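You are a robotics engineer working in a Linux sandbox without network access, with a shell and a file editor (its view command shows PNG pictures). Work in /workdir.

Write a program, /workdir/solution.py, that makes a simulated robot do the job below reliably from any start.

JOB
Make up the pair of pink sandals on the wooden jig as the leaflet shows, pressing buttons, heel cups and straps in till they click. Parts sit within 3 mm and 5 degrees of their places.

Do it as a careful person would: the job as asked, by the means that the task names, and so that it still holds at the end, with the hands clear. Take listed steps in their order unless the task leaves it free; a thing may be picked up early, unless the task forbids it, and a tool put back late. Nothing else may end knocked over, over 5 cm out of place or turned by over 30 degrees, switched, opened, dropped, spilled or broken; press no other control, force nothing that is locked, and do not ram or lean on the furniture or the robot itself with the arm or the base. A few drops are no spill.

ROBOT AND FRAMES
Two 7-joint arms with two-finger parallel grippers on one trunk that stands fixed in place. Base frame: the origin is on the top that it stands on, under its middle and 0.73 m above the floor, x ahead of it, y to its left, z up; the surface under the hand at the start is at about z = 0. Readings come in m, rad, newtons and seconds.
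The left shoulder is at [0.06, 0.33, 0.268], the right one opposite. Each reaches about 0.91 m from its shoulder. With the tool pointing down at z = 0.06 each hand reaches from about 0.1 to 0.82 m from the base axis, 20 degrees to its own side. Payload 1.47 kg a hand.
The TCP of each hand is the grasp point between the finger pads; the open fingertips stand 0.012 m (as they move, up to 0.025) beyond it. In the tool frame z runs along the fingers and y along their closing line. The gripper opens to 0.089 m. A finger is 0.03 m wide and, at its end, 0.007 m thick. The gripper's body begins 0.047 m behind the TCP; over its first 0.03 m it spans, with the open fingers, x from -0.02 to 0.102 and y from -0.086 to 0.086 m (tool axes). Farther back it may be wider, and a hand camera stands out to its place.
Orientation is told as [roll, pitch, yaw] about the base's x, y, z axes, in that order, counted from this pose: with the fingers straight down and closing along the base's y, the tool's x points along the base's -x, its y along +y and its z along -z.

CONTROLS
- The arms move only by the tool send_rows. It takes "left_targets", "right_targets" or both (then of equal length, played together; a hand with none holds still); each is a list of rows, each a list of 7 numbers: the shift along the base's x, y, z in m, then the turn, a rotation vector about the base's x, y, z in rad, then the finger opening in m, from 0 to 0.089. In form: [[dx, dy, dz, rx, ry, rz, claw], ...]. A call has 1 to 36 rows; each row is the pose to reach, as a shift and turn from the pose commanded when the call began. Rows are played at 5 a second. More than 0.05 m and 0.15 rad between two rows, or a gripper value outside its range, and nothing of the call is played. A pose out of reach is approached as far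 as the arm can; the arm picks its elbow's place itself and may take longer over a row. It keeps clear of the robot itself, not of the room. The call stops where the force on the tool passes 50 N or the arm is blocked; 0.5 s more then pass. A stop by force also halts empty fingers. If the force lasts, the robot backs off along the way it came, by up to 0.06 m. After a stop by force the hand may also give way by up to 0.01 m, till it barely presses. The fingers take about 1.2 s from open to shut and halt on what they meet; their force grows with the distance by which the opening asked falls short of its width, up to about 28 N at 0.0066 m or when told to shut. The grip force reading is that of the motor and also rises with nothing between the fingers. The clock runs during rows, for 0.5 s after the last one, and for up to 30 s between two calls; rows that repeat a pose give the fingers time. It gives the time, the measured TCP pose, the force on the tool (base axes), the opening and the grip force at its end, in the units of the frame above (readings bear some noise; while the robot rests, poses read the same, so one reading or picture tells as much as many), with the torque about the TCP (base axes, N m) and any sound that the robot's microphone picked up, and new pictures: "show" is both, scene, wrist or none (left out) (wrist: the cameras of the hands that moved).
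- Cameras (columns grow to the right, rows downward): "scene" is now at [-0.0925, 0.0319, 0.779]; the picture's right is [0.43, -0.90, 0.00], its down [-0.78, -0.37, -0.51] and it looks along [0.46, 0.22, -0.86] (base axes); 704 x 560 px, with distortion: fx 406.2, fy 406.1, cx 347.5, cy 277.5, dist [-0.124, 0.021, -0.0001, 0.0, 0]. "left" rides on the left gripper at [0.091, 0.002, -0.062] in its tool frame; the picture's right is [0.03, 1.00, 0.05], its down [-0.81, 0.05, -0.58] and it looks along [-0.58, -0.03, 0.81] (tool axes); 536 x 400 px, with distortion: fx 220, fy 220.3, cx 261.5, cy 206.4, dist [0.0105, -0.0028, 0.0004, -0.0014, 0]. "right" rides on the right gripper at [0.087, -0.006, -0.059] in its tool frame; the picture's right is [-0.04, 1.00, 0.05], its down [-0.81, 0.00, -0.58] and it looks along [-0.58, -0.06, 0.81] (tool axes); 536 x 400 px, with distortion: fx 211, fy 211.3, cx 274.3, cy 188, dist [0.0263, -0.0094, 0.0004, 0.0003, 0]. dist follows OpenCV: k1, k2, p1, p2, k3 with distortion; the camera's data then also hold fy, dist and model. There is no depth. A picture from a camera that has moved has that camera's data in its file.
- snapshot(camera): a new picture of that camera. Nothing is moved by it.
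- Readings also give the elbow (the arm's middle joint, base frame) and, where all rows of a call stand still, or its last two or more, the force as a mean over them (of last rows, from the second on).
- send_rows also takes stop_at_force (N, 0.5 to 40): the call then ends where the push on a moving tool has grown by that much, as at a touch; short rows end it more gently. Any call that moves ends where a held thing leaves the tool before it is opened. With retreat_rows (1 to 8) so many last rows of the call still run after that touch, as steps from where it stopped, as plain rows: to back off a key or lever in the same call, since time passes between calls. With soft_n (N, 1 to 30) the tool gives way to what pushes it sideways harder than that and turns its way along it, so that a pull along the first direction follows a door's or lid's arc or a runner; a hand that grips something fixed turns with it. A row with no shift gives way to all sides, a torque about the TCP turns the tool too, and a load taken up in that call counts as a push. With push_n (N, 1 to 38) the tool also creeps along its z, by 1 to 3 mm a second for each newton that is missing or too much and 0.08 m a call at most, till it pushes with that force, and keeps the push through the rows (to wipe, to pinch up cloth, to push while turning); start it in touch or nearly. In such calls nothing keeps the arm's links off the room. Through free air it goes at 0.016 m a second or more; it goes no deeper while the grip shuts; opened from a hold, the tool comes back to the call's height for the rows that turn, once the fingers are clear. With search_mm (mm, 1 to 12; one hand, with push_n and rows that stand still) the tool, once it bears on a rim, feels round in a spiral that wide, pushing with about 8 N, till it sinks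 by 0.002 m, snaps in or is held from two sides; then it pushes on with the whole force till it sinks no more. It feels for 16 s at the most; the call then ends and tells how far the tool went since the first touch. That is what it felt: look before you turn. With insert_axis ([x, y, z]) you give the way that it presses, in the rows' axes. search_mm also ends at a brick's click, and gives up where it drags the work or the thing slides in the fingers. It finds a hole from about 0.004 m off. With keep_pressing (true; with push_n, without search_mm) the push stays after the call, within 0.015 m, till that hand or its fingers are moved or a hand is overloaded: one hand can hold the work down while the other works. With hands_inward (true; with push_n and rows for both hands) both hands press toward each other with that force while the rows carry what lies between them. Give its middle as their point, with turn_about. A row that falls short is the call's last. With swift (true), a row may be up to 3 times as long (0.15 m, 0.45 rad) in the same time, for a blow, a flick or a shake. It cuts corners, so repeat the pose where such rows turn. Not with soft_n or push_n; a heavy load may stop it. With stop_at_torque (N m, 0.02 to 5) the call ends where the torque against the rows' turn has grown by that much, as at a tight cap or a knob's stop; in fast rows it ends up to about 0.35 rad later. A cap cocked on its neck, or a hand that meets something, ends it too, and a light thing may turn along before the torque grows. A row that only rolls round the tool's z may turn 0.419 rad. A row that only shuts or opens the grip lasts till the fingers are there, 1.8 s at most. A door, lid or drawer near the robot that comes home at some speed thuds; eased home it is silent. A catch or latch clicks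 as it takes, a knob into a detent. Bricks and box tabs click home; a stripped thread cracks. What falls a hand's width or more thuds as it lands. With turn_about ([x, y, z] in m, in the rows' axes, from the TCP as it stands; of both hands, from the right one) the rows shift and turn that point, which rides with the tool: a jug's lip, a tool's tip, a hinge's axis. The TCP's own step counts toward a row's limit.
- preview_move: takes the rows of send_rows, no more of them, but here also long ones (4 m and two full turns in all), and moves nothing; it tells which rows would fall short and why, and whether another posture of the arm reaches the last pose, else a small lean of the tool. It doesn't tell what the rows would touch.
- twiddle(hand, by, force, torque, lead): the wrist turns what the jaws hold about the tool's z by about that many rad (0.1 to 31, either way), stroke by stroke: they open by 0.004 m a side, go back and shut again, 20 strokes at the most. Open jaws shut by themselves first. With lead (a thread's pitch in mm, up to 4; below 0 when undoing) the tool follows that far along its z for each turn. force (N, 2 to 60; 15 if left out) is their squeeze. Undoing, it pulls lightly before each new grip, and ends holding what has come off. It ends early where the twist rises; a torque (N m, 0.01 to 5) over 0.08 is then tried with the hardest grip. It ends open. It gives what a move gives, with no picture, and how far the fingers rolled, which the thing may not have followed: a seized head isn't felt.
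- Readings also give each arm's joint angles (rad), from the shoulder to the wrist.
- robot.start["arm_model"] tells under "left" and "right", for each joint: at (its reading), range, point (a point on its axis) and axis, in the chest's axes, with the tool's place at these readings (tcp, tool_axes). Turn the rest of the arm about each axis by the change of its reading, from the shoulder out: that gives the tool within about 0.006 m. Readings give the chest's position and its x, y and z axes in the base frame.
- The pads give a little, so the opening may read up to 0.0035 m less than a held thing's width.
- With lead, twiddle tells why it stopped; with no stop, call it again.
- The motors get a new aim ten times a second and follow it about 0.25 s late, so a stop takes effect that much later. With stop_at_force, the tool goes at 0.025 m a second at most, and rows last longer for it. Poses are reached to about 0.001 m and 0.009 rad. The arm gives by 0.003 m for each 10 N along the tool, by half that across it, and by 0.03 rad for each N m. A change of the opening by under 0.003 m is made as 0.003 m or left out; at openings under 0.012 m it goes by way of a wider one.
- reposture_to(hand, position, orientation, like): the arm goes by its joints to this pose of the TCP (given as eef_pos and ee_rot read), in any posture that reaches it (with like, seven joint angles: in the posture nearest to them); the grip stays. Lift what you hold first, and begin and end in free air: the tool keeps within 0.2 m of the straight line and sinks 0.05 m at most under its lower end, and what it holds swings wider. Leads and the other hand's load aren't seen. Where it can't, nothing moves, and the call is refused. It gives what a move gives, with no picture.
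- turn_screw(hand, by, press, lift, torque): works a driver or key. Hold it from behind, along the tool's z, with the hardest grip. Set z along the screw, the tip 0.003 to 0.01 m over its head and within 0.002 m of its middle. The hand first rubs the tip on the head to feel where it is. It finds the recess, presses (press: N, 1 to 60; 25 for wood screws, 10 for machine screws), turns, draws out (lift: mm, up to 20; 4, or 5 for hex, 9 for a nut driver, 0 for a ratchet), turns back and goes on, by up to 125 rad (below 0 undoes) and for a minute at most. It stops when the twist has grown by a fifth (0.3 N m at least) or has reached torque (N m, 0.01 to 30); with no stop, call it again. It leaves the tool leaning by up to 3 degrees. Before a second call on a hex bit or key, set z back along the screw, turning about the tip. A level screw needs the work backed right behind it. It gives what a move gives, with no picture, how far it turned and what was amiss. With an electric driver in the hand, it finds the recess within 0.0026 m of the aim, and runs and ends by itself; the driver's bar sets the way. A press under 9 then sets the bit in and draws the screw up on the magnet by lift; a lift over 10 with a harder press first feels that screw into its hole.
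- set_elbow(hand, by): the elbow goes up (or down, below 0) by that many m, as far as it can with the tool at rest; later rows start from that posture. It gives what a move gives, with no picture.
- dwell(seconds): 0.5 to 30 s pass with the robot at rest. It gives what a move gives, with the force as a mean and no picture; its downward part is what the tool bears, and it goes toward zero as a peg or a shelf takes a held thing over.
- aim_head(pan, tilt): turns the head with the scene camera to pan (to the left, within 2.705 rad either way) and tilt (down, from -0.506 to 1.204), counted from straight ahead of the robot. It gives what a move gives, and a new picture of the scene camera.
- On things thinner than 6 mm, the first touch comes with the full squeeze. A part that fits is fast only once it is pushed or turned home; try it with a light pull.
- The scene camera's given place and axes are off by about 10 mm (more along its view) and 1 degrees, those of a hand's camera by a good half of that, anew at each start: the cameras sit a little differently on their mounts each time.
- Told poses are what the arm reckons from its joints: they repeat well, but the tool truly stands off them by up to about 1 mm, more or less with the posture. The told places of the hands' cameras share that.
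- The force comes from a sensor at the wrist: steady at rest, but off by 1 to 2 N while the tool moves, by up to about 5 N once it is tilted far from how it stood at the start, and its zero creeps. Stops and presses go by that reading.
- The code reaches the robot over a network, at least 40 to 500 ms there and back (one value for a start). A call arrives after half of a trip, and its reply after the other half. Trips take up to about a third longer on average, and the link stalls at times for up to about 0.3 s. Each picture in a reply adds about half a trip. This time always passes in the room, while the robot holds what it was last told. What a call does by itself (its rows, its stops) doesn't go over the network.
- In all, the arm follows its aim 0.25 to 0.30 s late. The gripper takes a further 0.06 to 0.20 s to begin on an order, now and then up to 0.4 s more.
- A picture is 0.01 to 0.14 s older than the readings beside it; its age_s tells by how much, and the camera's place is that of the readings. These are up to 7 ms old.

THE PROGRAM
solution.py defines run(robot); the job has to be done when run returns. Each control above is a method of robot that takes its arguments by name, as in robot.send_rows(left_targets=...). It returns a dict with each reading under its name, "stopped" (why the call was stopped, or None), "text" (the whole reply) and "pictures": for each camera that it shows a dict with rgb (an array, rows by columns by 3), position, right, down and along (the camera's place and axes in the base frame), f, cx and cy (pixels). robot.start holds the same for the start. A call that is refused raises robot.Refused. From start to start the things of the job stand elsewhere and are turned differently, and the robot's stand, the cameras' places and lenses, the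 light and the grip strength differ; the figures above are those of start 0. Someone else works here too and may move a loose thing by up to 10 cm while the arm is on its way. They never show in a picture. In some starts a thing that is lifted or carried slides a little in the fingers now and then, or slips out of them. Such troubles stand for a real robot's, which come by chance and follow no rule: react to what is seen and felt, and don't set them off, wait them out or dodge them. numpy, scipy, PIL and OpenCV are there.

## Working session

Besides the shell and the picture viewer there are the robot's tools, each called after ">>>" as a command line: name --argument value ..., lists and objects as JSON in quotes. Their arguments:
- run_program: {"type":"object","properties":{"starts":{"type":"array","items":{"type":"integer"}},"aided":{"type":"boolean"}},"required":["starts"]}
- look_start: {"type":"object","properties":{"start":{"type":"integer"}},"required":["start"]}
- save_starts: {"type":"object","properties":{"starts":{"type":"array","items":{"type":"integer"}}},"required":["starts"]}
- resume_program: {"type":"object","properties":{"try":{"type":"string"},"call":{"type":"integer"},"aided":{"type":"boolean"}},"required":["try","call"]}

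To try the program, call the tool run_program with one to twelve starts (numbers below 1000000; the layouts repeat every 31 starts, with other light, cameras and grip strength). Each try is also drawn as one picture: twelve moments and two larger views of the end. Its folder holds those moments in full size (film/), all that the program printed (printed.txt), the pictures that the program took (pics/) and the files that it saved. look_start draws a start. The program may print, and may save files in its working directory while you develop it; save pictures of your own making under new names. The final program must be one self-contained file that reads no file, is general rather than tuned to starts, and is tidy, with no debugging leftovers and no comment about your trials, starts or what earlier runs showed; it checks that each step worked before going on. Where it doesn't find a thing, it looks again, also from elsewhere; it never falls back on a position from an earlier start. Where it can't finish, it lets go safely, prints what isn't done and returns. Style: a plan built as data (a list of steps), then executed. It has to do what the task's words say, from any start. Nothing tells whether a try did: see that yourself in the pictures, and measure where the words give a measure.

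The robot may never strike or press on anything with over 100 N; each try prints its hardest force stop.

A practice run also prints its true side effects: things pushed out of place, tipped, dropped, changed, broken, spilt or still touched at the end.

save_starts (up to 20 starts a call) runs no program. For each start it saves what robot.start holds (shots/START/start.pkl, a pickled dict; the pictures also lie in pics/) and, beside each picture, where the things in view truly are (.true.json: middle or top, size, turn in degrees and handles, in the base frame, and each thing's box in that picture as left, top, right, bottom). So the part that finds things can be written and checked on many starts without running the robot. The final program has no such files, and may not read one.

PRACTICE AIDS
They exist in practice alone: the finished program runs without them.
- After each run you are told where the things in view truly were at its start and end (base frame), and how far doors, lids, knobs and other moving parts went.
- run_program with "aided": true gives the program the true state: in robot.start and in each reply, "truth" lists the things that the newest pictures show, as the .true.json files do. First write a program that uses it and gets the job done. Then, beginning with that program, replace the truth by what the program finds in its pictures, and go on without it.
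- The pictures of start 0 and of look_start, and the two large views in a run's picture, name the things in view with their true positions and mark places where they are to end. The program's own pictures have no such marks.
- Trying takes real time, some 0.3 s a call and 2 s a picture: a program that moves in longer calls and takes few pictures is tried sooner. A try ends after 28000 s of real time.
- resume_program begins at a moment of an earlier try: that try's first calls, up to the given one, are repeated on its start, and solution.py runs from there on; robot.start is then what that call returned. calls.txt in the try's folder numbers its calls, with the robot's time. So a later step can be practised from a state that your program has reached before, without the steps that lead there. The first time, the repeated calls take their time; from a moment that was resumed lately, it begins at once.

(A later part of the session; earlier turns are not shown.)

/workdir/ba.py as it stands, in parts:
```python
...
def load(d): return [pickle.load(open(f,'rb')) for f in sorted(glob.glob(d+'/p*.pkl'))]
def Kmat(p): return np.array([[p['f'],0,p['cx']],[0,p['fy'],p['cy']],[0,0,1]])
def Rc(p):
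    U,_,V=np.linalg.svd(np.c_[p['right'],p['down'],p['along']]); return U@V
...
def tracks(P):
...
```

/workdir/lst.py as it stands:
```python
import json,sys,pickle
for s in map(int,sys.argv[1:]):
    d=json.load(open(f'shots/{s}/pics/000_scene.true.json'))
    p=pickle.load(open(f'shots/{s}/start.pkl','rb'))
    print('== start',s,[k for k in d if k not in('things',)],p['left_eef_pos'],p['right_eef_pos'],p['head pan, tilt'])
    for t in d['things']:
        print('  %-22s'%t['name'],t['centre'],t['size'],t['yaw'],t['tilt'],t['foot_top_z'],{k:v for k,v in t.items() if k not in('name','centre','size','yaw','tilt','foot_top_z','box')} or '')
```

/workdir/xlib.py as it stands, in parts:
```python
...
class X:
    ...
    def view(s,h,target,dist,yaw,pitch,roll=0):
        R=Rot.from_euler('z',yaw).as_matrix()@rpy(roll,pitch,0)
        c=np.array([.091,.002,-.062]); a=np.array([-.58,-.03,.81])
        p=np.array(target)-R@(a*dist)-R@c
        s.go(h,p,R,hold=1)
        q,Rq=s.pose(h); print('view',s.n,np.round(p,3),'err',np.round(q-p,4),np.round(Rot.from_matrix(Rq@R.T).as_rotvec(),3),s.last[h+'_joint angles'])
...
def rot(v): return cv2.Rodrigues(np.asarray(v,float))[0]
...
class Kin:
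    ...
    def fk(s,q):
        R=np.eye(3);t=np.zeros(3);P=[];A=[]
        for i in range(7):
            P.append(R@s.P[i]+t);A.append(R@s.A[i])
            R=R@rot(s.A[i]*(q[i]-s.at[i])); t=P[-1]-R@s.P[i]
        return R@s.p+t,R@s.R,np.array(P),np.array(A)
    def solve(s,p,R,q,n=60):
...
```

```bash
cd /workdir; cat > t2.py <<'E'
from ba import *
from xlib import Kin
np.set_printoptions(suppress=True,precision=2,linewidth=170)
def ba2(P,vi,ti,n,B,intr,pw=300):
    R0=np.array([Rc(p) for p in P]); C0=np.array([p['position'] for p in P]); w=np.ones(len(vi)); T=ti.max()+1; dep=np.ones(len(vi))*.3; N=len(P)
    n=n+[.5/P[0]['f'],.5/P[0]['f'],0]
    def res(x,full=False):
        R=R0@rot(x[3:6]); C=C0+R0@x[:3]; m=n.copy()
        e=B@x[9:]; C=C+e[:,:3]; R=np.array([rot(a) for a in e[:,3:]])@R
        if intr: m[:,:2]=m[:,:2]*(1+x[6])+x[7:9]
        d=np.einsum('nij,nj->ni',R[vi],m); d/=np.linalg.norm(d,axis=1)[:,None]
        A=(np.eye(3)-d[:,:,None]*d[:,None])*((w/dep)**2)[:,None,None]; M=np.zeros((T,3,3)); b=np.zeros((T,3))
        np.add.at(M,ti,A); np.add.at(b,ti,np.einsum('nij,nj->ni',A,C[vi])); X=np.linalg.solve(M+1e-9*np.eye(3),b[...,None])[...,0]
        c=np.einsum('nji,nj->ni',R[vi],X[ti]-C[vi]); z=np.maximum(c[:,2:],.03); r=(c[:,:2]/z-m[:,:2])*P[0]['f']
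        if full: return r,X,z[:,0]
        return np.r_[(r*w[:,None]).ravel(),x[:9]*10,x[9:]*pw]
    x=np.zeros(9+B.shape[2])
    for s in(8,4,2,1,.6,.5,.5):
        r,X,dep=res(x,True); w=1/np.sqrt(1+(r*r).sum(1)/s**2); x=least_squares(res,x,max_nfev=3,x_scale=1e-3).x
    r,X,_=res(x,True)
    return x,np.median(np.linalg.norm(r,axis=1)),X
for s,skip in(('005_start28',range(12,16)),('005_start1',()),('005_start14',())):
    A=[p for p in load('runs/'+s) if p['hand']=='left']; P=[p for i,p in enumerate(A) if i not in skip]; t=tracks(P)
    k=Kin(pickle.load(open(f'shots/{s[9:]}/start.pkl','rb')),'left')
    J=[];L=[];G=[];E=[]
    for p in P:
        a,Ra,Pj,Aj=k.fk(p['q']); j=np.r_[np.cross(Aj,p['position']-Pj).T,Aj.T]; J.append(j[:,1:6]); E.append(a-p['tcp'])
        L.append(np.r_[np.array([Pj[3]-Pj[1],Pj[5]-Pj[3],Pj[6]-Pj[5]]).T/[.3,.35,.12],np.zeros((3,3))])
        G.append(np.c_[j*np.sin(p['q']),j*np.cos(p['q'])])
    print('fk-told',np.mean(E,0)*1000,np.std(E,0)*1000)
    J,L,G=map(np.array,(J,L,G))
    for nm,B in(('none',J[:,:,:0]),('offs',J),('offs+len',np.concatenate([J,L],2)),('offs+ecc',np.concatenate([J,G],2))):
      for intr in(0,1):
        x,m,X=ba2(P,*t,B,intr); print(s[9:],nm,'%.3f'%m,x[:9]*1000,x[9:17]*1000)
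E
OMP_NUM_THREADS=1 python3 t2.py
```

```text
fk-told [ 0.15 -0.1  -0.1 ] [0.28 0.28 0.23]
28 none 0.478 [ 6.75 -5.43 18.56  7.45 -6.34  1.34  0.    0.    0.  ] []
28 none 0.408 [  6.42  -5.33  17.51   7.69  -4.3    2.88 -13.25  -0.69  -0.71] []
28 offs 0.262 [ 6.29 -5.09 18.67 10.34 -2.57  5.06 -0.   -0.    0.  ] [-3.29  0.   -1.22  3.06  0.32]
28 offs 0.238 [ 6.27 -4.96 18.18  9.76 -2.17  4.88 -3.79 -0.95 -1.16] [-1.7  -0.22 -1.66  2.68  0.34]
28 offs+len 0.251 [ 6.25 -5.2  18.4   9.95 -2.53  5.27 -0.   -0.    0.  ] [-3.31 -0.13 -1.34  2.91  0.91  0.67  0.5   0.7 ]
28 offs+len 0.236 [ 6.26 -5.12 18.14  9.72 -2.18  5.04 -3.38 -0.91 -0.68] [-2.01 -0.3  -1.61  2.62  0.63  0.51  0.35  0.42]
28 offs+ecc 0.229 [ 6.13 -5.26 18.76 10.49 -2.26  4.67  0.   -0.   -0.  ] [-0.06 -1.1  -2.92  2.4  -1.48  0.39 -1.44 -0.34]
28 offs+ecc 0.228 [ 6.24 -5.21 18.42 10.06 -2.35  5.34 -2.58 -0.85  0.56] [-0.   -1.35 -2.74  2.19 -0.89  0.48 -0.96  0.07]
fk-told [-0.1  -0.    0.04] [0.31 0.27 0.25]
1 none 0.293 [-0.66  1.41  5.02  9.27 19.13  2.86  0.    0.    0.  ] []
1 none 0.294 [-0.7   1.32  4.81  9.43 18.97  2.9  -1.61  0.39  0.58] []
1 offs 0.258 [-0.72  1.24  5.25  9.71 19.73  3.02 -0.    0.    0.  ] [ 0.26 -0.07 -0.31  0.76 -0.75]
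1 offs 0.261 [-0.72  1.34  5.12  9.49 19.78  3.06 -0.71 -0.1  -0.76] [ 0.22 -0.05 -0.32  0.78 -0.78]
1 offs+len 0.262 [-0.72  0.99  5.53  9.85 19.71  3.14  0.   -0.   -0.  ] [ 0.16 -0.03 -0.32  0.8  -1.12  0.39  0.38 -0.18]
1 offs+len 0.258 [-0.73  1.14  5.36  9.54 19.78  3.07 -0.72 -0.05 -0.99] [ 0.19  0.   -0.33  0.85 -1.05  0.31  0.46 -0.21]
1 offs+ecc 0.251 [-0.69  1.17  5.21  9.65 19.6   3.13  0.   -0.   -0.  ] [ 0.59  0.78 -0.66  0.44 -0.01 -0.41 -0.25  0.09]
1 offs+ecc 0.253 [-0.66  1.32  4.86  9.2  19.63  3.21 -1.5  -0.14 -0.66] [ 0.57  0.71 -0.21  0.55  0.16 -0.31  0.22  0.1 ]
fk-told [-0.2  -0.1   0.04] [0.33 0.26 0.25]
14 none 0.219 [ 5.49 -0.32 -9.65  7.42  1.28 -0.03  0.    0.    0.  ] []
14 none 0.220 [ 5.5  -0.23 -9.63  7.19  1.37  0.04  0.4  -0.24 -0.7 ] []
14 offs 0.210 [ 5.49 -0.3  -9.6   7.7   1.61  0.19 -0.   -0.    0.  ] [-0.28  0.55  0.44  0.27 -0.48]
14 offs 0.210 [ 5.55 -0.18 -9.57  7.45  1.83  0.17  0.25 -0.66 -0.85] [-0.36  0.58  0.69  0.23 -0.66]
14 offs+len 0.201 [ 5.5  -0.73 -9.01  8.1   1.58  0.19 -0.   -0.    0.  ] [-0.23  0.54 -0.13  0.23 -1.15  0.24  0.33 -0.79]
14 offs+len 0.198 [ 5.53 -0.84 -8.44  8.26  1.86  0.16  2.99 -0.68 -0.24] [-0.27  0.51 -0.55  0.07 -1.54  0.3   0.24 -1.15]
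14 offs+ecc 0.192 [ 5.54 -0.4  -9.63  7.59  1.69  0.81  0.   -0.   -0.  ] [ 1.1   0.83  1.08  0.97  1.61 -0.11  1.18 -0.51]
14 offs+ecc 0.187 [ 5.62 -0.38 -9.59  7.56  1.92  0.68  0.6  -0.92 -0.43] [ 0.75  0.76  0.57  1.22  1.57 -0.08  1.21 -0.24]
```

```bash
cd /workdir
sed -n '1,/return x,np.median/p' t2.py > t3.py; cat >> t3.py <<'E'
for s,skip in(('005_start28',range(12,14)),('005_start1',()),('005_start14',()),('004_start0',())):
    A=[p for p in load('runs/'+s) if p['hand']=='left']; t=tracks(A); ok=~np.isin(t[0],list(skip)); cnt=np.bincount(t[1][ok],minlength=t[1].max()+1); ok&=cnt[t[1]]>2; t=t[0][ok],np.unique(t[1][ok],return_inverse=True)[1],t[2][ok]
    k=Kin(pickle.load(open(f'shots/{s[9:]}/start.pkl','rb')),'left'); J=[];N=len(A)
    for i,p in enumerate(A):
        a,Ra,Pj,Aj=k.fk(p['q']); j=np.r_[np.cross(Aj,p['position']-Pj).T,Aj.T]; J.append(np.c_[j[:,1:6],np.eye(6*N)[6*i:6*i+6]*.05])
    J=np.array(J); x,m,X=ba2(A,*t,J,0); out=[]
    for p,d in zip(A,J@x[9:]):
        K=Kmat(p); K[:2,2]-=.5; im=cv2.remap(p['rgb'],*cv2.initUndistortRectifyMap(K,p['dist'],None,K,p['rgb'].shape[1::-1],cv2.CV_32FC1),cv2.INTER_CUBIC,borderMode=cv2.BORDER_REPLICATE)
        out.append(dict(rgb=im,K=K,R=rot(d[3:])@Rc(p)@rot(x[3:6]),C=p['position']+Rc(p)@x[:3]+d[:3],tag=p['tag'],tcp=p['tcp']+d[:3]+np.cross(d[3:],p['tcp']-p['position']),Rt=rot(d[3:])@p['R'],w=p['w']))
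    pickle.dump(out,open('cal_'+s[9:]+'.pkl','wb')); print(s,m,x[:6]*1000,x[9:14]*1000)
    h,b=np.histogram(X[:,2]*1000,np.arange(-10,16,1.)); print(dict(zip(b.astype(int).tolist(),h.tolist())))
E
OMP_NUM_THREADS=1 python3 t3.py; python3 lst.py 28 | sed -n '2,4p;8p;10,12p'
cat > rect.py <<'E'
import numpy as np,cv2,pickle
from xlib import rot
def rect(v,o,ex,ey,xr,yr,ppm,grid=10):
    """ortho picture; x right, y up; mm"""
    xs=np.arange(xr[0],xr[1],1/ppm);ys=np.arange(yr[1],yr[0],-1/ppm)
    X=np.array(o)+xs[None,:,None]*np.array(ex)/1000+ys[:,None,None]*np.array(ey)/1000
    c=(X-v['C'])@v['R']@v['K'].T; m=(c[...,:2]/c[...,2:]).astype(np.float32)
    im=cv2.remap(v['rgb'][...,::-1].copy(),m,None,cv2.INTER_CUBIC); g=im.copy()
    for x in range(-200,200,grid):
        u=int(round((x-xr[0])*ppm)); cv2.line(g,(u,0),(u,9999),(255,0,0),1); cv2.putText(im,str(x),(u+1,10),0,.33,(0,0,255),1)
        u=int(round((yr[1]-x)*ppm)); cv2.line(g,(0,u),(9999,u),(255,0,0),1); cv2.putText(im,str(x),(1,u-1),0,.33,(0,0,255),1)
    return cv2.addWeighted(im,.8,g,.2,0)
E
cat > t1.py <<'E'
from rect import *
V=pickle.load(open('cal_1.pkl','rb')); s=184/175
R=rot([0,0,np.radians(-17)])*s
a=rect(V[13],[.459,.723,.0058],R[:,0],R[:,1],(-100,100),(-42,42),8)
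V=pickle.load(open('cal_28.pkl','rb')); s=182/175
R=rot([0,0,np.radians(-9)])*s
b=rect(V[5],[.455,.30,.0085],R[:,0],R[:,1],(-160,160),(-125,125),5)
cv2.imwrite('v/a.jpg',np.r_[a,b])
E
python3 t1.py
```

```text
005_start28 0.23904344020222748 [ 6.17 -5.33 19.    9.77 -2.36  2.52] [-2.02 -1.05 -0.7   2.42 -0.4 ]
{-10: 0, -9: 2, -8: 1, -7: 2, -6: 7, -5: 35, -4: 16, -3: 7, -2: 7, -1: 8, 0: 5, 1: 4, 2: 5, 3: 3, 4: 5, 5: 5, 6: 3, 7: 15, 8: 28, 9: 110, 10: 147, 11: 31, 12: 7, 13: 4, 14: 1}
005_start1 0.23075441869417032 [-0.74  1.27  5.24  9.88 19.92  3.12] [ 0.3  -0.06 -0.4   0.91 -0.79]
{-10: 0, -9: 1, -8: 2, -7: 3, -6: 4, -5: 15, -4: 37, -3: 5, -2: 5, -1: 4, 0: 6, 1: 5, 2: 4, 3: 2, 4: 7, 5: 35, 6: 11, 7: 10, 8: 17, 9: 31, 10: 31, 11: 29, 12: 10, 13: 4, 14: 5}
005_start14 0.18059434934616345 [ 5.47 -0.27 -9.63  7.86  1.71  0.66] [-0.3   0.48  0.66  0.48 -0.75]
{-10: 1, -9: 3, -8: 3, -7: 9, -6: 6, -5: 4, -4: 3, -3: 4, -2: 5, -1: 7, 0: 6, 1: 10, 2: 9, 3: 12, 4: 58, 5: 203, 6: 16, 7: 8, 8: 6, 9: 8, 10: 4, 11: 5, 12: 1, 13: 1, 14: 2}
004_start0 0.18633937555317862 [ 3.89 -1.07  3.7   5.36 -4.76  3.82] [ 0.31 -0.63  1.23  0.39  0.09]
{-10: 2, -9: 1, -8: 0, -7: 0, -6: 0, -5: 0, -4: 1, -3: 1, -2: 1, -1: 1, 0: 1, 1: 0, 2: 0, 3: 1, 4: 0, 5: 1, 6: 0, 7: 2, 8: 1, 9: 3, 10: 4, 11: 12, 12: 87, 13: 28, 14: 18}
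  left black outsole     [0.389, 0.482, 0.015] [0.182, 0.073, 0.038] 9.0 0 [-0.004, 0.034] 
  left cork midsole      [0.417, 0.595, 0.003] [0.182, 0.073, 0.014] -22.0 0 [-0.004, 0.009] 
  left cream footbed     [0.489, 0.717, 0.0] [0.182, 0.073, 0.009] -90.0 0 [-0.004, 0.005] 
  teal cushion button    [0.266, 0.314, 0.001] [0.024, 0.024, 0.01] -49.0 0 [-0.004, 0.006] 
  pink heel cup          [0.723, 0.535, 0.017] [0.049, 0.048, 0.043] -15.0 0 [-0.004, 0.039] 
  pink buckle strap      [0.711, 0.644, 0.006] [0.02, 0.048, 0.054] 158.0 90 [-0.004, 0.016] 
  pink flower strap      [0.611, 0.654, 0.022] [0.022, 0.064, 0.043] -9.0 0 [0.0, 0.043] 
```

View /workdir/v/a.jpg

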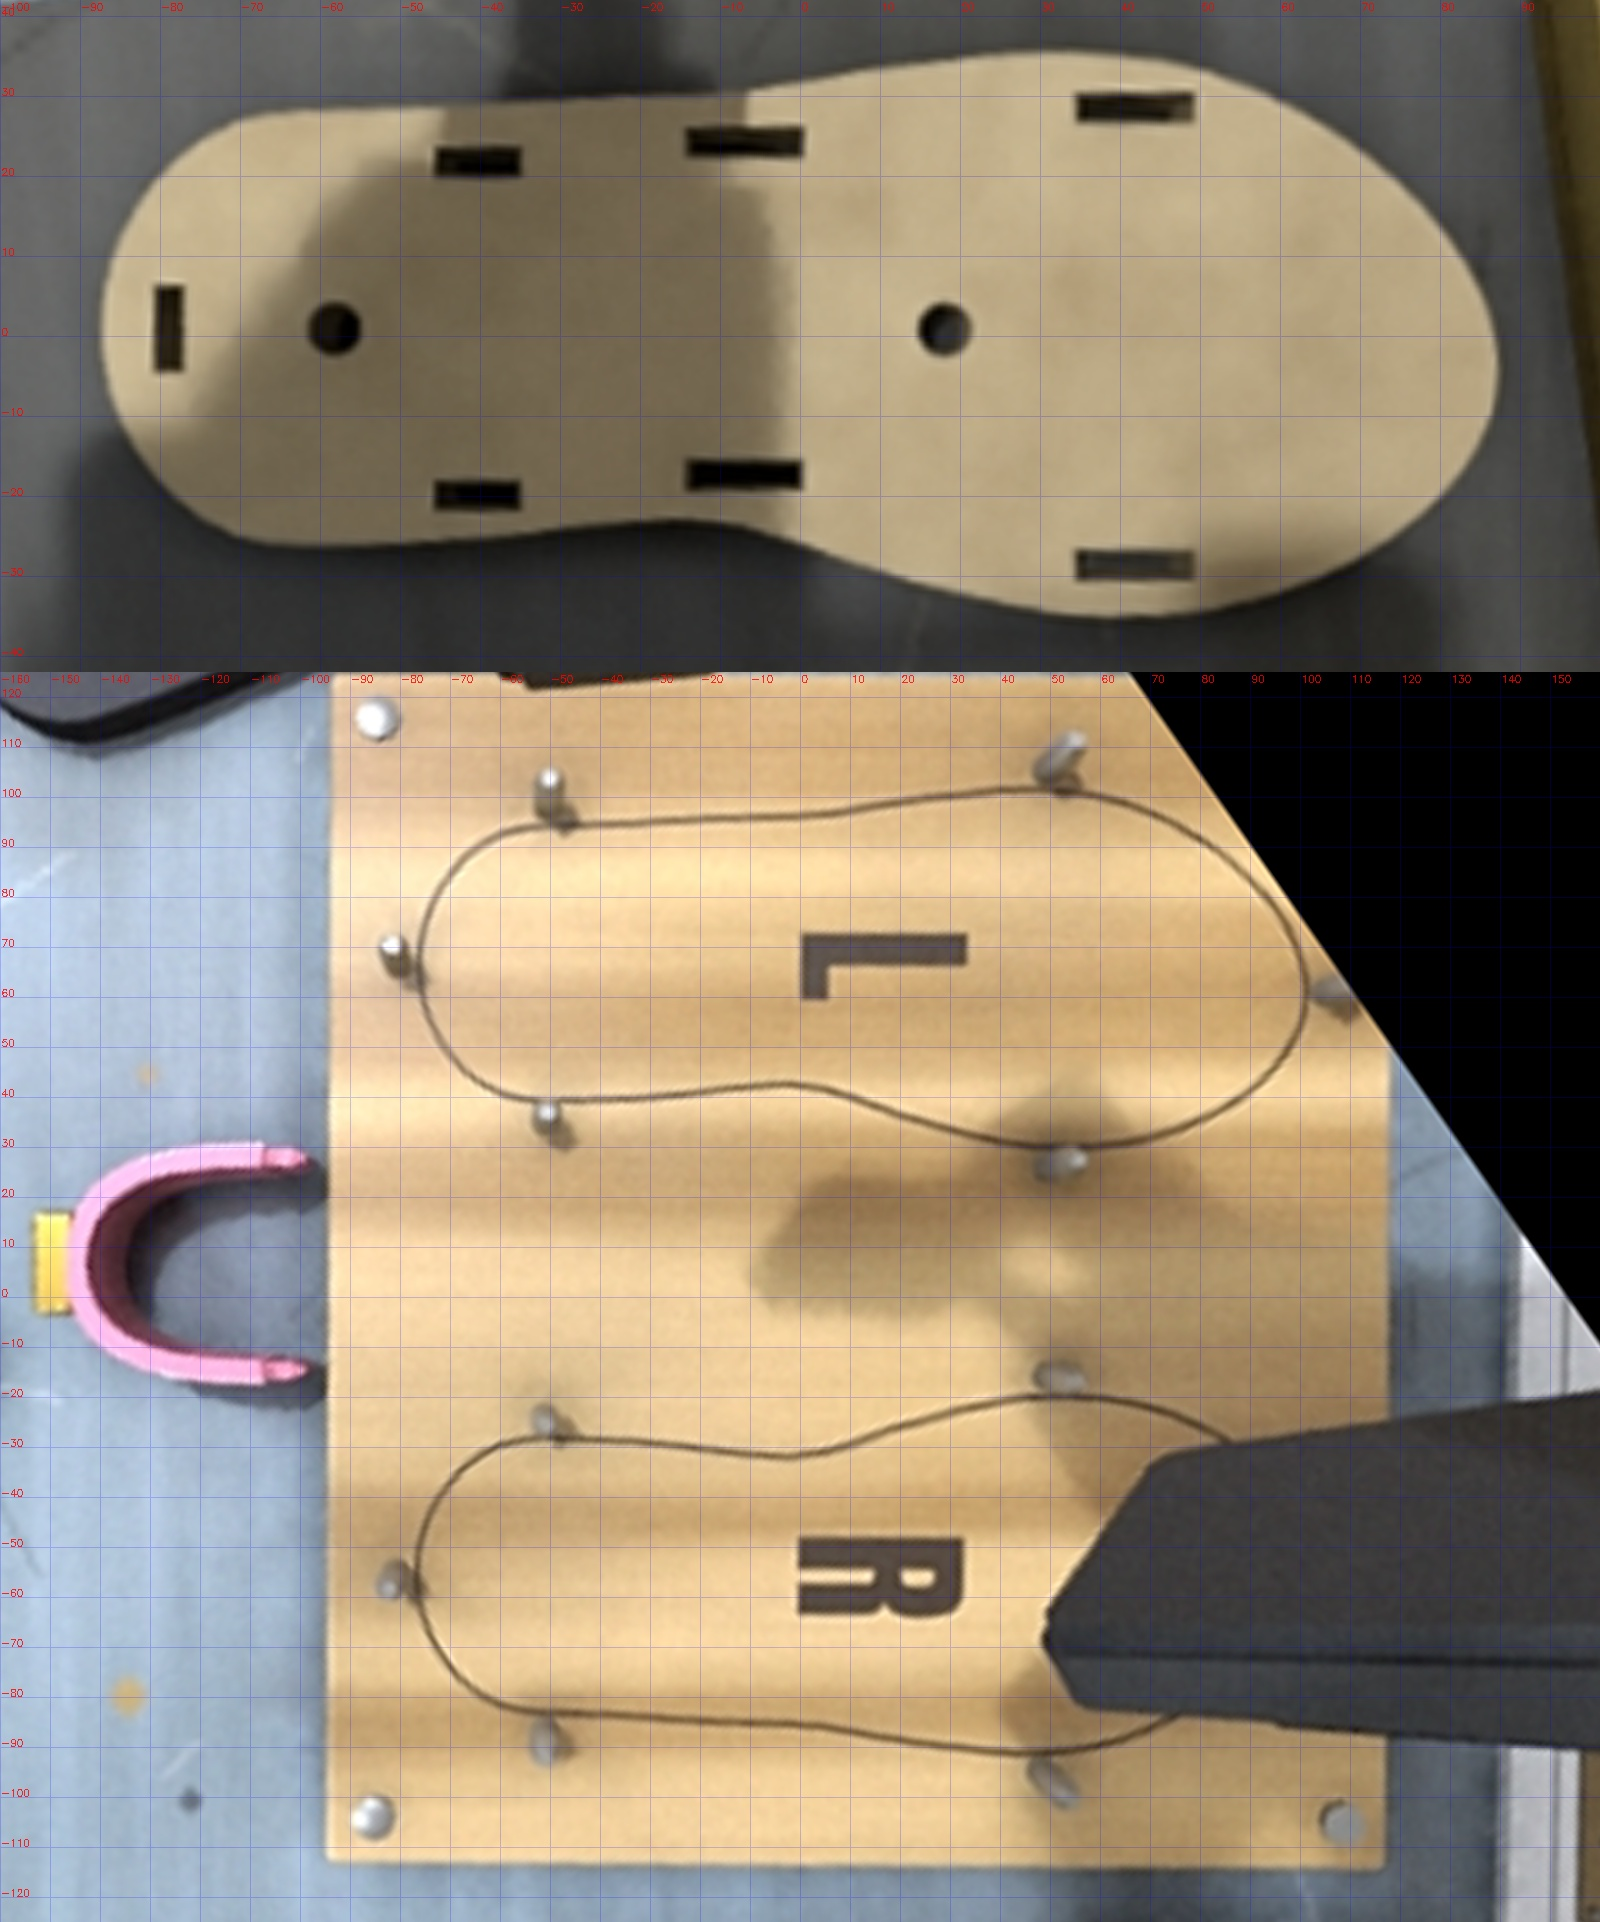

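```bash
cd /workdir; cat > t1.py <<'E'
from rect import *
out=[]
for f,c,idx in(('1',[.262,.287,.018],[17,18,20,21]),('14',[.3,.42,.003],[11,12,13,14,15,16,17]),('0',[.71,.637,.01],[12])):
    V=pickle.load(open(f'cal_{f}.pkl','rb'))
    for i in idx:
        v=V[i];u=(np.array(c)-v['C'])@v['R']@v['K'].T; r=.042*v['K'][0,0]/u[2]; u=u[:2]/u[2]
        M=np.array([[-r/220,0,u[0]+r],[0,-r/220,u[1]+r]])
        out.append(cv2.warpAffine(v['rgb'][...,::-1].copy(),M,(440,440),flags=cv2.INTER_CUBIC|cv2.WARP_INVERSE_MAP))
cv2.imwrite('v/a.jpg',np.vstack([np.hstack(out[i:i+4]) for i in(0,4,8)]))
E
python3 t1.py
```

```text
(no output)
```

View /workdir/v/a.jpg

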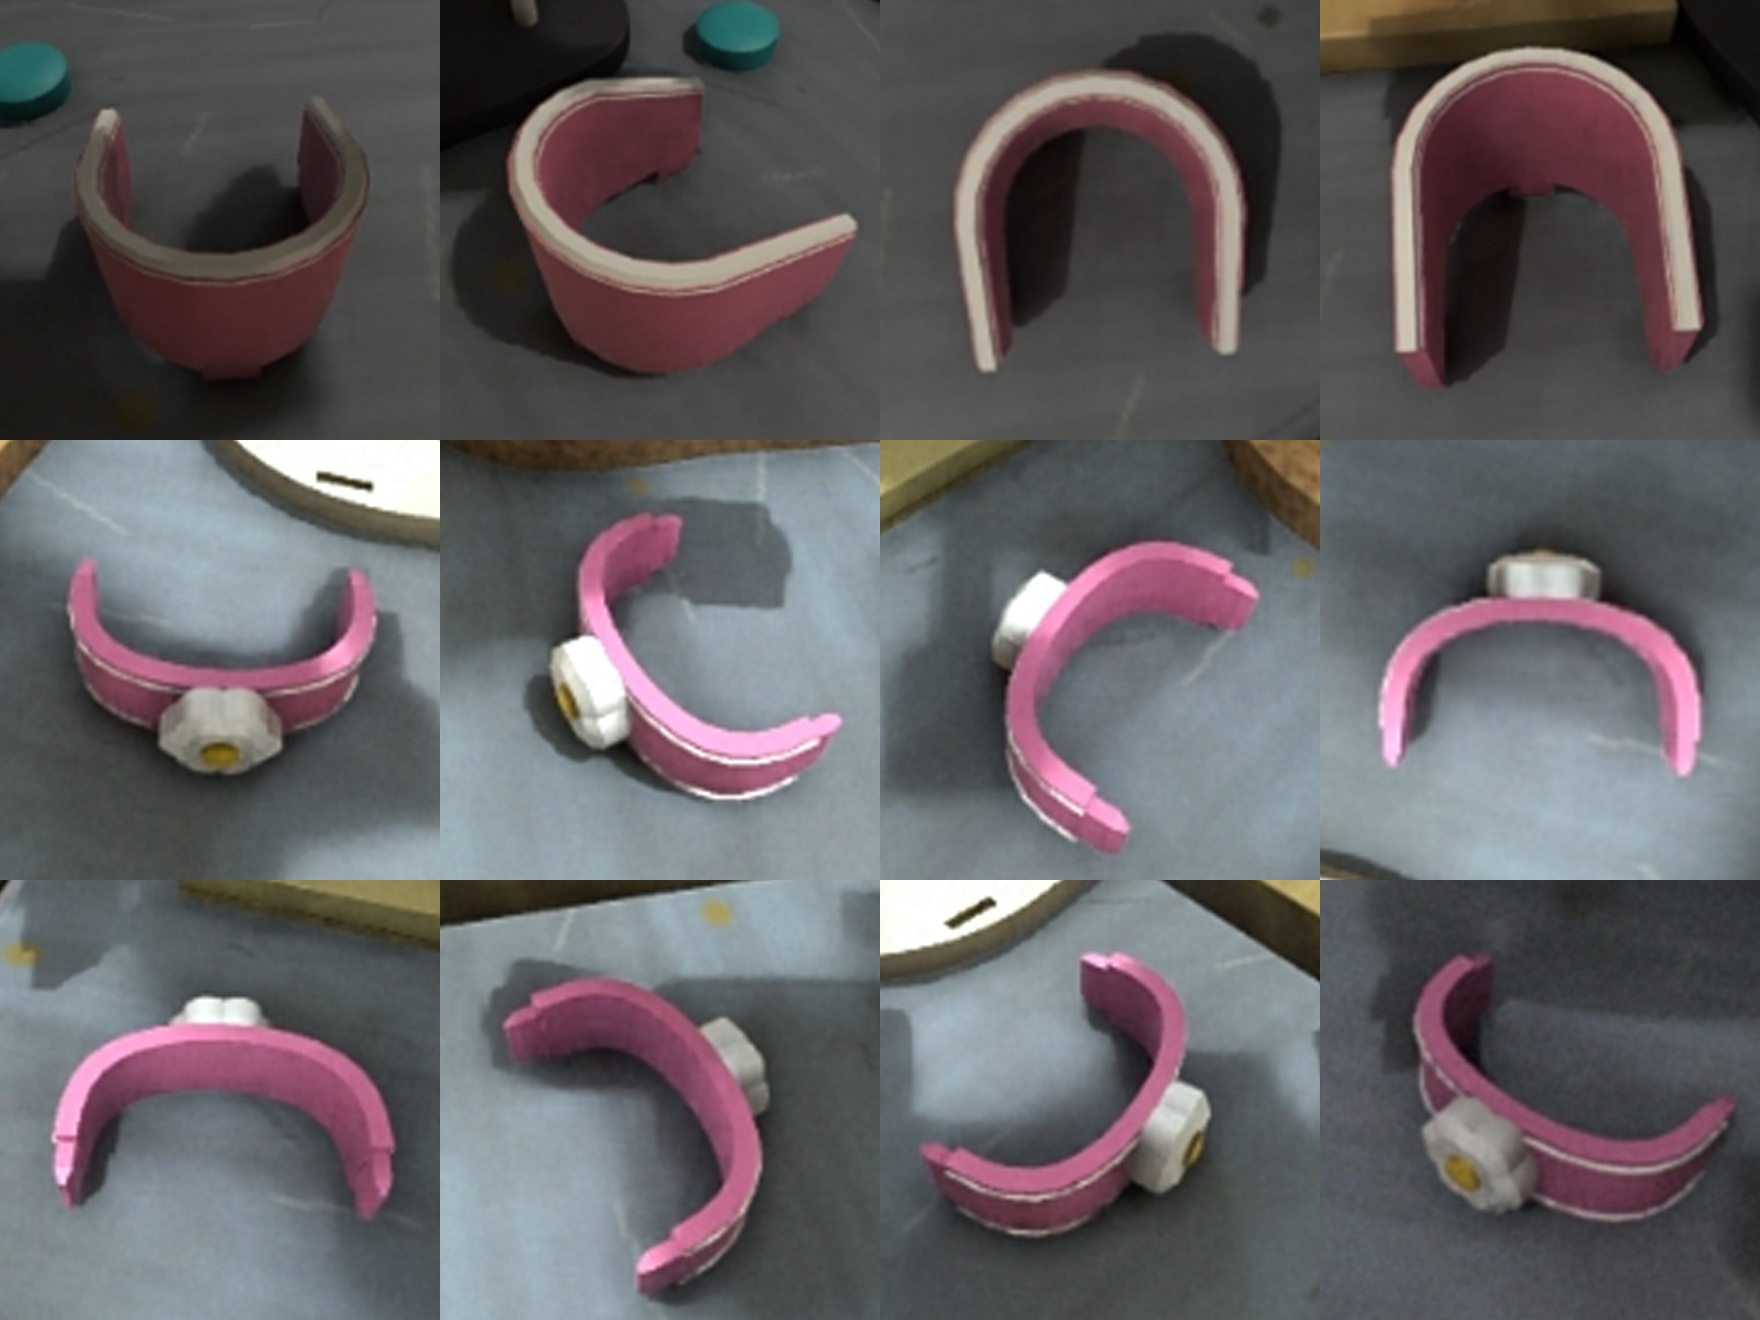

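```bash
cd /workdir; mkdir -p src; cat > src/00_head.py <<'E'
"""Makes up the pair of pink sandals on the wooden jig.

The hand cameras are calibrated from a survey of the bench. Every part is then found by fitting its
shape to the pictures, measured again in the fingers, set on its seat and checked there. The left
hand assembles; the right one hands over what lies beyond the left one's reach.
"""
import itertools

import cv2
import numpy as np
from scipy.optimize import least_squares
from scipy.spatial import cKDTree
from scipy.spatial.transform import Rotation

MM, DEG = 0.001, np.pi / 180
X, Y, Z = np.eye(3)
norm = np.linalg.norm


# ---------------------------------------------------------------- poses (4 x 4 matrices)

def rot(vector):
    return cv2.Rodrigues(np.array(vector, float))[0]


def rotvec(matrix):
    return Rotation.from_matrix(matrix[:3, :3]).as_rotvec()


def frame(place=(0, 0, 0), axes=np.eye(3)):
    pose = np.eye(4)
    pose[:3, :3], pose[:3, 3] = axes, place
    return pose


def inv(pose):
    return frame(-pose[:3, :3].T @ pose[:3, 3], pose[:3, :3].T)


def apply(pose, points):
    return np.asarray(points) @ pose[:3, :3].T + pose[:3, 3]


def nudged(pose, step):
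    """The pose shifted by step[:3] and turned about its origin by step[3:], in base axes."""
    return frame(pose[:3, 3] + step[:3], rot(step[3:6]) @ pose[:3, :3])


def gap(goal, pose):
    """The step that nudges pose into goal."""
    return np.r_[goal[:3, 3] - pose[:3, 3], rotvec(goal[:3, :3] @ pose[:3, :3].T)]


def raised(pose, height):
    return frame(pose[:3, 3] + Z * height, pose[:3, :3])


def at_height(pose, height):
    return raised(pose, height - pose[2, 3])


def unit(vectors):
    return vectors / np.maximum(norm(vectors, axis=-1, keepdims=True), 1e-12)


def bearing(vector):
    return np.arctan2(vector[1], vector[0])


def wrapped(angle):
    return (angle + np.pi) % (2 * np.pi) - np.pi


E
cat > src/10_mesh.py <<'E'
# ---------------------------------------------------------------- shapes

# For each material, the mix of red, green and blue in which it stands out from what lies around it.
CHANNELS = {"pink": (.6, -1, .4), "teal": (-.8, .6, .2), "cork": (.8, 0, -.8), "cream": (.5, .3, -.3),
            "black": (-.7, -.7, -.6), "white": (0, .4, .3), "gold": (.3, .4, -.7), "hole": (-.3, -.3, 0),
            "wood": (.8, 0, -.8), "line": (-.6, -.6, 0), "unseen": (0, 0, 0)}
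MATERIALS = list(CHANNELS)
MIXES = np.array(list(CHANNELS.values()), np.float32)


class Shape:
    """A rigid thing, given in mm: lofts through convex sections, and flat marks that face upward."""

    def __init__(self, lofts, marks=()):
        points, faces, stuff = [], [], []
        for material, sections in lofts:
            sections = np.array(sections, float)
            count, corners = sections.shape[:2]
            index = np.arange(count * corners).reshape(count, corners)
            beside = np.roll(index, -1, 1)
            loft = [np.stack([index[:-1], beside[:-1], beside[1:]], -1).reshape(-1, 3),
                    np.stack([index[:-1], beside[1:], index[1:]], -1).reshape(-1, 3),
                    [index[0, [0, k + 1, k]] for k in range(1, corners - 1)],
                    [index[-1, [0, k, k + 1]] for k in range(1, corners - 1)]]
            loft, flat = np.vstack(loft), sections.reshape(-1, 3)
            if np.linalg.det(flat[loft]).sum() < 0:
                loft = loft[:, ::-1]
            faces += list(loft + len(points))
            stuff += [MATERIALS.index(material)] * len(loft)
            points += list(flat)
        self.solid = np.array(points) * MM
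        sides = {}
        for number, face in enumerate(faces):
            for k in range(3):
                sides[face[k - 1], face[k]] = number
        edges = [(a, b, face, sides[b, a], stuff[face]) for (a, b), face in sides.items() if a < b]
        for material, loop in marks:
            index = len(points) + np.arange(len(loop))
            edges += [(a, b, -1, -1, MATERIALS.index(material)) for a, b in zip(index, np.roll(index, -1))]
            points += list(loop)
        self.points, self.faces, self.stuff = np.array(points) * MM, np.array(faces), np.array(stuff)
        self.edges = np.array(edges)
        a, b, c = self.points[self.faces].transpose(1, 0, 2)
        normals = unit(np.cross(b - a, c - a))
        self.creases = (normals[self.edges[:, 2]] * normals[self.edges[:, 3]]).sum(1) < 0.4
        self.middle = (self.solid.min(0) + self.solid.max(0)) / 2
        self.radius = norm(self.solid - self.middle, axis=1).max()


def oblong(x, y, z, length, width):
    return [(x + i * length / 2, y + j * width / 2, z) for i, j in ((1, 1), (-1, 1), (-1, -1), (1, -1))]


def circle(x, y, z, radius, corners=16):
    return [(x + radius * np.cos(a), y + radius * np.sin(a), z)
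            for a in np.arange(corners) * 2 * np.pi / corners + np.pi / 2]


E
cat > src/30_fit.py <<'E'
# ---------------------------------------------------------------- fitting shapes to pictures

def first_hits(rays, triangles):
    """For rays from the origin: at what multiple each first meets a triangle, and which one."""
    a, b, c = triangles.transpose(1, 0, 2)
    walls = np.cross(a, b), np.cross(b, c), np.cross(c, a)
    volume = (walls[0] * c).sum(1)
    facing = np.flatnonzero(volume < 0)
    if not len(facing):
        return np.full(len(rays), np.inf), np.zeros(len(rays), int)
    u, v, w = (rays @ wall[facing].T for wall in walls)
    reach = np.where((u <= 0) & (v <= 0) & (w <= 0), volume[facing] / np.minimum(u + v + w, -1e-20), np.inf)
    return reach.min(1), facing[reach.argmin(1)]


class Contour:
    """Points along those edges of a shape that a view shows, about three pixels apart."""

    def __init__(self, view, shape, pose, scale, screens):
        self.view = view
        seen = apply(pose, shape.points * scale) - view.eye
        triangles = seen[shape.faces]
        front = np.linalg.det(triangles) < 0
        a, b, left, right, stuff = shape.edges.T
        mark = left < 0
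        rim = front[left] != front[right]
        drawn = np.where(mark, seen[a] @ pose[:3, 2] < 0, rim | (shape.creases & front[left]))
        depth = seen @ view.pose[:3, 2]
        drawn &= (np.minimum(depth[a], depth[b]) > 0.02) & (stuff != MATERIALS.index("unseen"))
        flip = rim & front[right]
        a, b = np.where(flip, b, a)[drawn], np.where(flip, a, b)[drawn]
        pixels = view.project(seen + view.eye)
        along = pixels[b] - pixels[a]
        ends = np.r_[0, np.cumsum(np.minimum(norm(along, axis=1), 400))]
        stations = np.arange(1, ends[-1], max(3, ends[-1] / 450))
        edge = np.searchsorted(ends, stations) - 1
        share = ((stations - ends[edge]) / (ends[edge + 1] - ends[edge]))[:, None]
        points = shape.points[a[edge]] * (1 - share) + shape.points[b[edge]] * share
        outward = unit(along[edge]) @ [[0, 1], [-1, 0]]
        stuff, mark, rim = stuff[drawn][edge], mark[drawn][edge], rim[drawn][edge]
        rays = apply(pose, points * scale) - view.eye
        pixels = view.project(rays + view.eye)
        keep = view.shows(pixels)
        keep[keep] = first_hits(rays[keep], triangles)[0] > 0.994
        beyond = view.rays(pixels + 1.5 * outward) * (rays @ view.pose[:3, 2])[:, None]
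        for screen in screens:
            for probe in (beyond, 2 * rays - beyond):
                keep[keep] = first_hits(probe[keep], screen - view.eye)[0] > 0.97
        reach, face = first_hits(beyond[keep], triangles)
        self.points, self.outward, self.stuff = points[keep], outward[keep], stuff[keep]
        self.signed = mark[keep] | (rim[keep] & (np.isinf(reach) | (shape.stuff[face] != self.stuff)))
        self.pixels = pixels[keep]

    def search(self, span):
        """Looks across the contour for the picture's edges: sets their offsets and their clarity."""
        steps = np.arange(-span - 2, span + 2.1, 0.5)
        spots = self.pixels[:, None] + steps[:, None] * self.outward[:, None]
        aside = (self.outward @ [[0, 1], [-1, 0]])[:, None]
        colours = sum(cv2.remap(self.view.rgb, (spots + k * aside).astype(np.float32), None, cv2.INTER_LINEAR,
                                borderMode=cv2.BORDER_REPLICATE) for k in (-1, 0, 1)) / 3
        mix = np.where(self.signed[:, None], MIXES[self.stuff], (.4, .3, .2))
        level = (colours * mix[:, None]).sum(2)
        fall = level[:, 1:-5] + level[:, 2:-4] - level[:, 4:-2] - level[:, 5:-1]
        ridge = 2 * level[:, 3:-3] - 2 * np.maximum(level[:, :-6], level[:, 6:])
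        line = (self.stuff == MATERIALS.index("line"))[:, None]
        strength = np.where(line, ridge, np.where(self.signed[:, None], fall, abs(fall)))
        crest = np.where(line, 2 * level[:, 3:-3] - level[:, :-6] - level[:, 6:], strength)
        light = colours.mean((1, 2))[:, None] + 25
        clarity = np.tanh(np.maximum(strength[:, 1:-1] - 3, 0) / (0.2 * light))
        before, peak, after = crest[:, :-2], crest[:, 1:-1], crest[:, 2:]
        clarity *= (peak >= before) & (peak > after)
        steps = steps[4:-4]
        best = np.arange(len(level)), (clarity / (1 + (steps / span) ** 2)).argmax(1)
        bend = np.minimum(before[best] - 2 * peak[best] + after[best], -1e-6)
        self.offsets = steps[best[1]] + np.clip(0.25 * (before[best] - after[best]) / bend, -.25, .25)
        self.clarity = clarity[best]

    def misses(self, pose, scale):
        pixels = self.view.project(apply(pose, self.points * scale))
        return ((pixels - self.pixels) * self.outward).sum(1) - self.offsets


def contours(views, shape, pose, scale, span, screens=()):
    found = [Contour(view, shape, pose, scale, screens) for view in views]
    found = [contour for contour in found if len(contour.points) > 5]
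    for contour in found:
        contour.search(span)
    return found


class Fit:
    """The pose in which a shape's edges best meet those in the views.

    slack: how far the guess may be off, as shifts and turns along the given axes, then in scale.
    score: the share of the shape's visible edges that the pictures bear out.
    """

    def __init__(self, views, shape, guess, scale, slack, spans=(7, 4, 2.5, 1.5), screens=(), axes=np.eye(3),
                 begin=None):
        def posed(state):
            step = state * slack
            return nudged(guess, np.r_[axes @ step[:3], axes @ step[3:6]]), scale * (1 + step[6])

        def misses(state):
            return np.concatenate([contour.misses(*posed(state)) for contour in found])

        slack, state = np.array(slack, float), np.zeros(7)
        self.pose, self.scale, self.score, self.count = guess, scale, 0.0, 0
        for span in spans:
            found = contours(views, shape, *posed(state), span, screens)
            if not found:
                return
            clarity = np.concatenate([contour.clarity for contour in found])
            trust = np.concatenate([np.where(contour.signed, 1, 0.4) for contour in found])
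            miss = misses(state)
            slope = np.stack([(misses(state + 0.01 * e) - miss) / 0.01 for e in np.eye(7)], 1)
            step = np.zeros(7)
            for spread in span * np.array([1, .6, .4, .3, .25, .25]):
                weight = clarity * trust / (1 + ((miss + slope @ step) / spread) ** 2)
                step = -np.linalg.solve(slope.T * weight @ slope + np.eye(7), slope.T @ (weight * miss) + state)
            state = state + step
        met = np.minimum(clarity * 3, 1) * np.exp(-(misses(state) / 0.8) ** 2)
        self.pose, self.scale = posed(state)
        self.score, self.count = (met * trust).sum() / trust.sum(), len(met)


E
cat > mfit.py <<'E'
import pickle,sys
for f in('00_head','10_mesh','30_fit'): exec(open(f'src/{f}.py').read())
from scipy.interpolate import CubicSpline
np.set_printoptions(suppress=True,precision=2,linewidth=170)
class V0:
    def __init__(s,d,wb=(1,1,1)):
        s.raw=d['rgb'];s.rgb=cv2.GaussianBlur(d['rgb'].astype(np.float32)*np.float32(wb),(0,0),.6);s.K=d['K'];s.pose=frame(d['C'],d['R']);s.eye=d['C'];s.d=d
    def project(s,P):
        c=(P-s.eye)@s.pose[:3,:3]@s.K.T;return c[...,:2]/np.maximum(c[...,2:],1e-3)
    def rays(s,u): return np.c_[u,np.ones(len(u))]@np.linalg.inv(s.K).T@s.pose[:3,:3].T
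    def shows(s,u):
        ok=(u>4).all(1)&(u<[531,395]).all(1);i=u[ok].astype(int);ok[ok]=s.free[i[:,1],i[:,0]];return ok
def views(n):
    V=[V0(d) for d in pickle.load(open(f'cal_{n}.pkl','rb'))]
    g=np.percentile([v.rgb.mean(2) for v in V],75,axis=0); free=cv2.erode((g>.68*np.median(g)).astype(np.uint8),np.ones((9,9)))>0
    for v in V: v.free=free
    return V
def overlay(V,shape,pose,scale,size=400,screens=()):
    out=[]
    for v in V:
        u=v.project(apply(pose,shape.points*scale)).clip([0,0],[536,400]);c=(u.min(0)+u.max(0))/2;r=np.ptp(u,axis=0).max()/2+6;k=size/2/r
        M=np.array([[-k,0,size/2+k*c[0]],[0,-k,size/2+k*c[1]]]);im=cv2.warpAffine(v.raw[...,::-1].copy(),M,(size,size),flags=cv2.INTER_CUBIC)
        for q in contours([v],shape,pose,scale,2,screens):
            for p,sg in zip(q.pixels,q.signed): cv2.circle(im,tuple(np.round((M@np.r_[p,1])*8).astype(int)),8,(0,255,0) if sg else (255,255,0),-1,cv2.LINE_AA,3)
        out.append(im)
    return out
def sheet(ims,f,cols=4):
    ims=ims+[ims[0]*0]*(-len(ims)%cols);cv2.imwrite(f,np.vstack([np.hstack(ims[i:i+cols]) for i in range(0,len(ims),cols)]))
def learn(build,par,sets,sig=1.,spans=(6,4,3,2,2,1.5,1.5)):
    """sets: [views,pose,scale,arg,slack]"""
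    par=np.array(par,float);p0=par.copy();n=len(par);poses=[s[1] for s in sets]
    for span in spans:
        Js=[];rs=[];ws=[]
        for k,(V,_,sc,arg,sl) in enumerate(sets):
            sh=build(par,arg);dP=[(build(par+.02*e,arg).points-sh.points)/.02 for e in np.eye(n)]
            A=sh.points[sh.edges[:,0]];B=sh.points[sh.edges[:,1]]-A
            for c in contours(V,sh,poses[k],sc,span):
                d=c.points[:,None]-A;t=((d*B).sum(2)/np.maximum((B*B).sum(1),1e-14)).clip(0,1);e=norm(d-t[...,None]*B,axis=2).argmin(1);t=t[np.arange(len(e)),e][:,None]
                r=c.misses(poses[k],sc);P=c.points;J=np.zeros((len(r),n+6*len(sets)))
                for i in range(n):
                    c.points=P+.02*(dP[i][sh.edges[e,0]]*(1-t)+dP[i][sh.edges[e,1]]*t);J[:,i]=(c.misses(poses[k],sc)-r)/.02
                c.points=P
                for i in range(6): J[:,n+6*k+i]=(c.misses(nudged(poses[k],np.eye(6)[i]*1e-5),sc)-r)/1e-5
                Js.append(J);rs.append(r);ws.append(c.clarity*np.where(c.signed,1,.4))
        J=np.vstack(Js);r=np.concatenate(rs);w0=np.concatenate(ws);st=np.zeros(J.shape[1])
        pr=1/np.r_[np.ones(n)*sig,np.concatenate([s[4] for s in sets])]**2;x=np.r_[par-p0,np.concatenate([gap(p,s[1]) for p,s in zip(poses,sets)])]
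        for sp in span*np.array([1,.6,.4,.3,.3]):
            w=w0/(1+((r+J@st)/sp)**2);st=-np.linalg.solve(J.T*w@J+np.diag(pr),J.T@(w*r)+pr*x)
        par=par+st[:n];poses=[nudged(p,st[n+6*k:n+6*k+6]) for k,p in enumerate(poses)]
    print('med',np.median(abs(r[w0>.3])),'par',par.round(2).tolist())
    for p in poses: print('  ',p[:3,3]*1000,Rotation.from_matrix(p[:3,:3]).as_euler('ZXY',degrees=True))
    return par,poses
def tab(x,y,L,W,p):
    return 'pink',[oblong(x,y,0,L,W),oblong(x,y,-p[0],L,W),oblong(x,y,-p[1],L-p[2],W-p[3])]
def strap(p,kind):
    a,b,n,wall,wd,tl,tw=p[:7];t=np.linspace(0,np.pi,23);t=np.arctan2(np.sin(t),np.cos(t));r=(abs(np.cos(t))**n+abs(np.sin(t))**n)**(-1/n)
    c=np.c_[a*r*np.cos(t),b*r*np.sin(t)];nn=unit(np.c_[np.sign(c[:,0])*abs(c[:,0]/a)**(n-1)/a,abs(c[:,1]/b)**(n-1)/b])
    band=lambda x0,x1,r0,r1:[[(x,*(q+m*o)) for x,o in((x0,r0),(x1,r0),(x1,r1),(x0,r1))] for q,m in zip(c,nn)]
    L=[('pink',band(-wd/2,wd/2,-wall/2,wall/2))]+[tab(0,s*a,tl,tw,p[7:11]) for s in(1,-1)]
    z0,z1,u,v=p[11:15]
    L.append(('gold',[oblong(0,0,z,u,v) for z in(z0,z1)]) if kind=='b' else ('white',[circle(0,0,z0,u,12),circle(0,0,z1-1.5,u,12),circle(0,0,z1,v,12)]))
    return Shape(L)
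def cup(p,_):
    a,leg,wall,h0,h1,h2,h3,rim,rw,tl,tw,tx=p[:12];t=np.linspace(np.pi/2,1.5*np.pi,15)
    c=np.r_[[[leg,a],[leg/2,a]],np.c_[a*np.cos(t),a*np.sin(t)],[[leg/2,-a],[leg,-a]]];nn=np.r_[[[0,1]]*2,np.c_[np.cos(t),np.sin(t)],[[0,-1]]*2]
    h=np.interp(c[:,0],[-a,-a*.45,0,leg],[h0,h1,h2,h3])
    sec=lambda w,lo,hi:[[(*(q+m*o),z) for z,o in((l,-w/2),(l,w/2),(u,w/2),(u,-w/2))] for q,m,l,u in zip(c,nn,lo,hi)]
    return Shape([('pink',sec(wall,h*0,h)),('white',sec(rw,h,h+rim)),tab(tx,a,tl,tw,p[12:16]),tab(tx,-a,tl,tw,p[12:16]),tab(-a,0,tw,tl,p[[12,13,15,14]])])
if __name__=='__main__':
    ims=[];sl=[3e-3]*3+[.03]*3
    V=views(28)[16:];s=182/175;R=rot(Z*78*DEG)
    for nm,V,s,c,par,top in(('b',views(28)[16:],182/175,[.328,.327,.006],[20.85,36.5,2.5,4,19,13.7,2.8,4.5,7.7,2.5,1.6,38,44.5,19,19],44.5),('f',views(14)[11:],165/175,[.3,.42,.003],[28.6,23,2.6,4,19,13.7,2.8,4.5,7.7,2.5,1.6,25,32,10,8],33.3)):
        sh=strap(np.array(par),nm);best=None
        for y in range(0,360,15):
            R=rot(Z*y*DEG)@rot(Y*90*DEG);f=Fit(V[:4],sh,frame(c-R@Z*(top-7.7)/2*MM*s,R),s,[3e-3,3e-3,1e-3,.01,.01,.2,0])
            if best is None or f.score>best.score: best=f
        p,ps=learn(strap,par,[[V,best.pose,s,nm,sl]]);ims+=overlay(V[:4],strap(p,nm),ps[0],s);print(Fit(V,strap(p,nm),ps[0],s,sl+[0]).score)
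    V=views(1)[17:];s=184/175;R=rot(Z*168*DEG)
    for v in V: v.raw=cv2.convertScaleAbs(v.raw,alpha=1.6)
    V2=[views(0)[i] for i in(1,3,5,11)];R2=rot(Z*-10*DEG)
    p,ps=learn(cup,[20.85,24,4,32,32,30,20,2,3.2,9.8,2.8,17.8,4.5,7.7,2.5,1.6],[[V,frame([.262,.287,-.004+.0081],R),s,0,[3e-3,3e-3,2e-4,.003,.003,.03]],[V2,frame([.565,.539,.0123],R2),178/175,0,[3e-3,3e-3,2e-4,.003,.003,.03]]],sig=2,spans=(10,8,6,4,3,2,2,1.5,1.5))
    ims+=overlay([V[0],V[1],V[4]],cup(p,0),ps[0],s)+overlay(V2[2:3],cup(p,0),ps[1],178/175);print(Fit(V,cup(p,0),ps[0],s,sl+[0]).score)
    sheet(ims,'v/a.jpg')
E
time OMP_NUM_THREADS=1 python3 mfit.py
```

```text
med 0.24769930273810742 par [20.91, 35.91, 2.54, 4.21, 19.01, 13.96, 3.26, 4.74, 7.48, 2.54, 2.07, 36.87, 44.51, 17.85, 19.28]
   [347.25 324.06   5.54] [170.91  -0.18  90.13]
0.7212602635644011
med 0.2134966576516581 par [28.67, 23.62, 2.49, 4.15, 18.99, 13.83, 3.39, 4.55, 7.63, 2.7, 1.82, 25.9, 33.85, 10.62, 8.17]
   [288.25 415.1    2.34] [22.24 -0.01 87.85]
0.765856786759026
med 0.38689315289414283 par [20.88, 23.68, 4.19, 34.24, 32.3, 30.56, 18.88, -0.84, 3.32, 10.19, 3.18, 17.68, 4.56, 7.06, 2.73, 1.91]
   [262.08 287.32   4.16] [167.91  -0.01   0.06]
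   [563.44 539.57  12.17] [-10.3    0.06  -0.11]
0.5609855696549825
real	0m4.884s
user	0m4.716s
sys	0m0.152s
```

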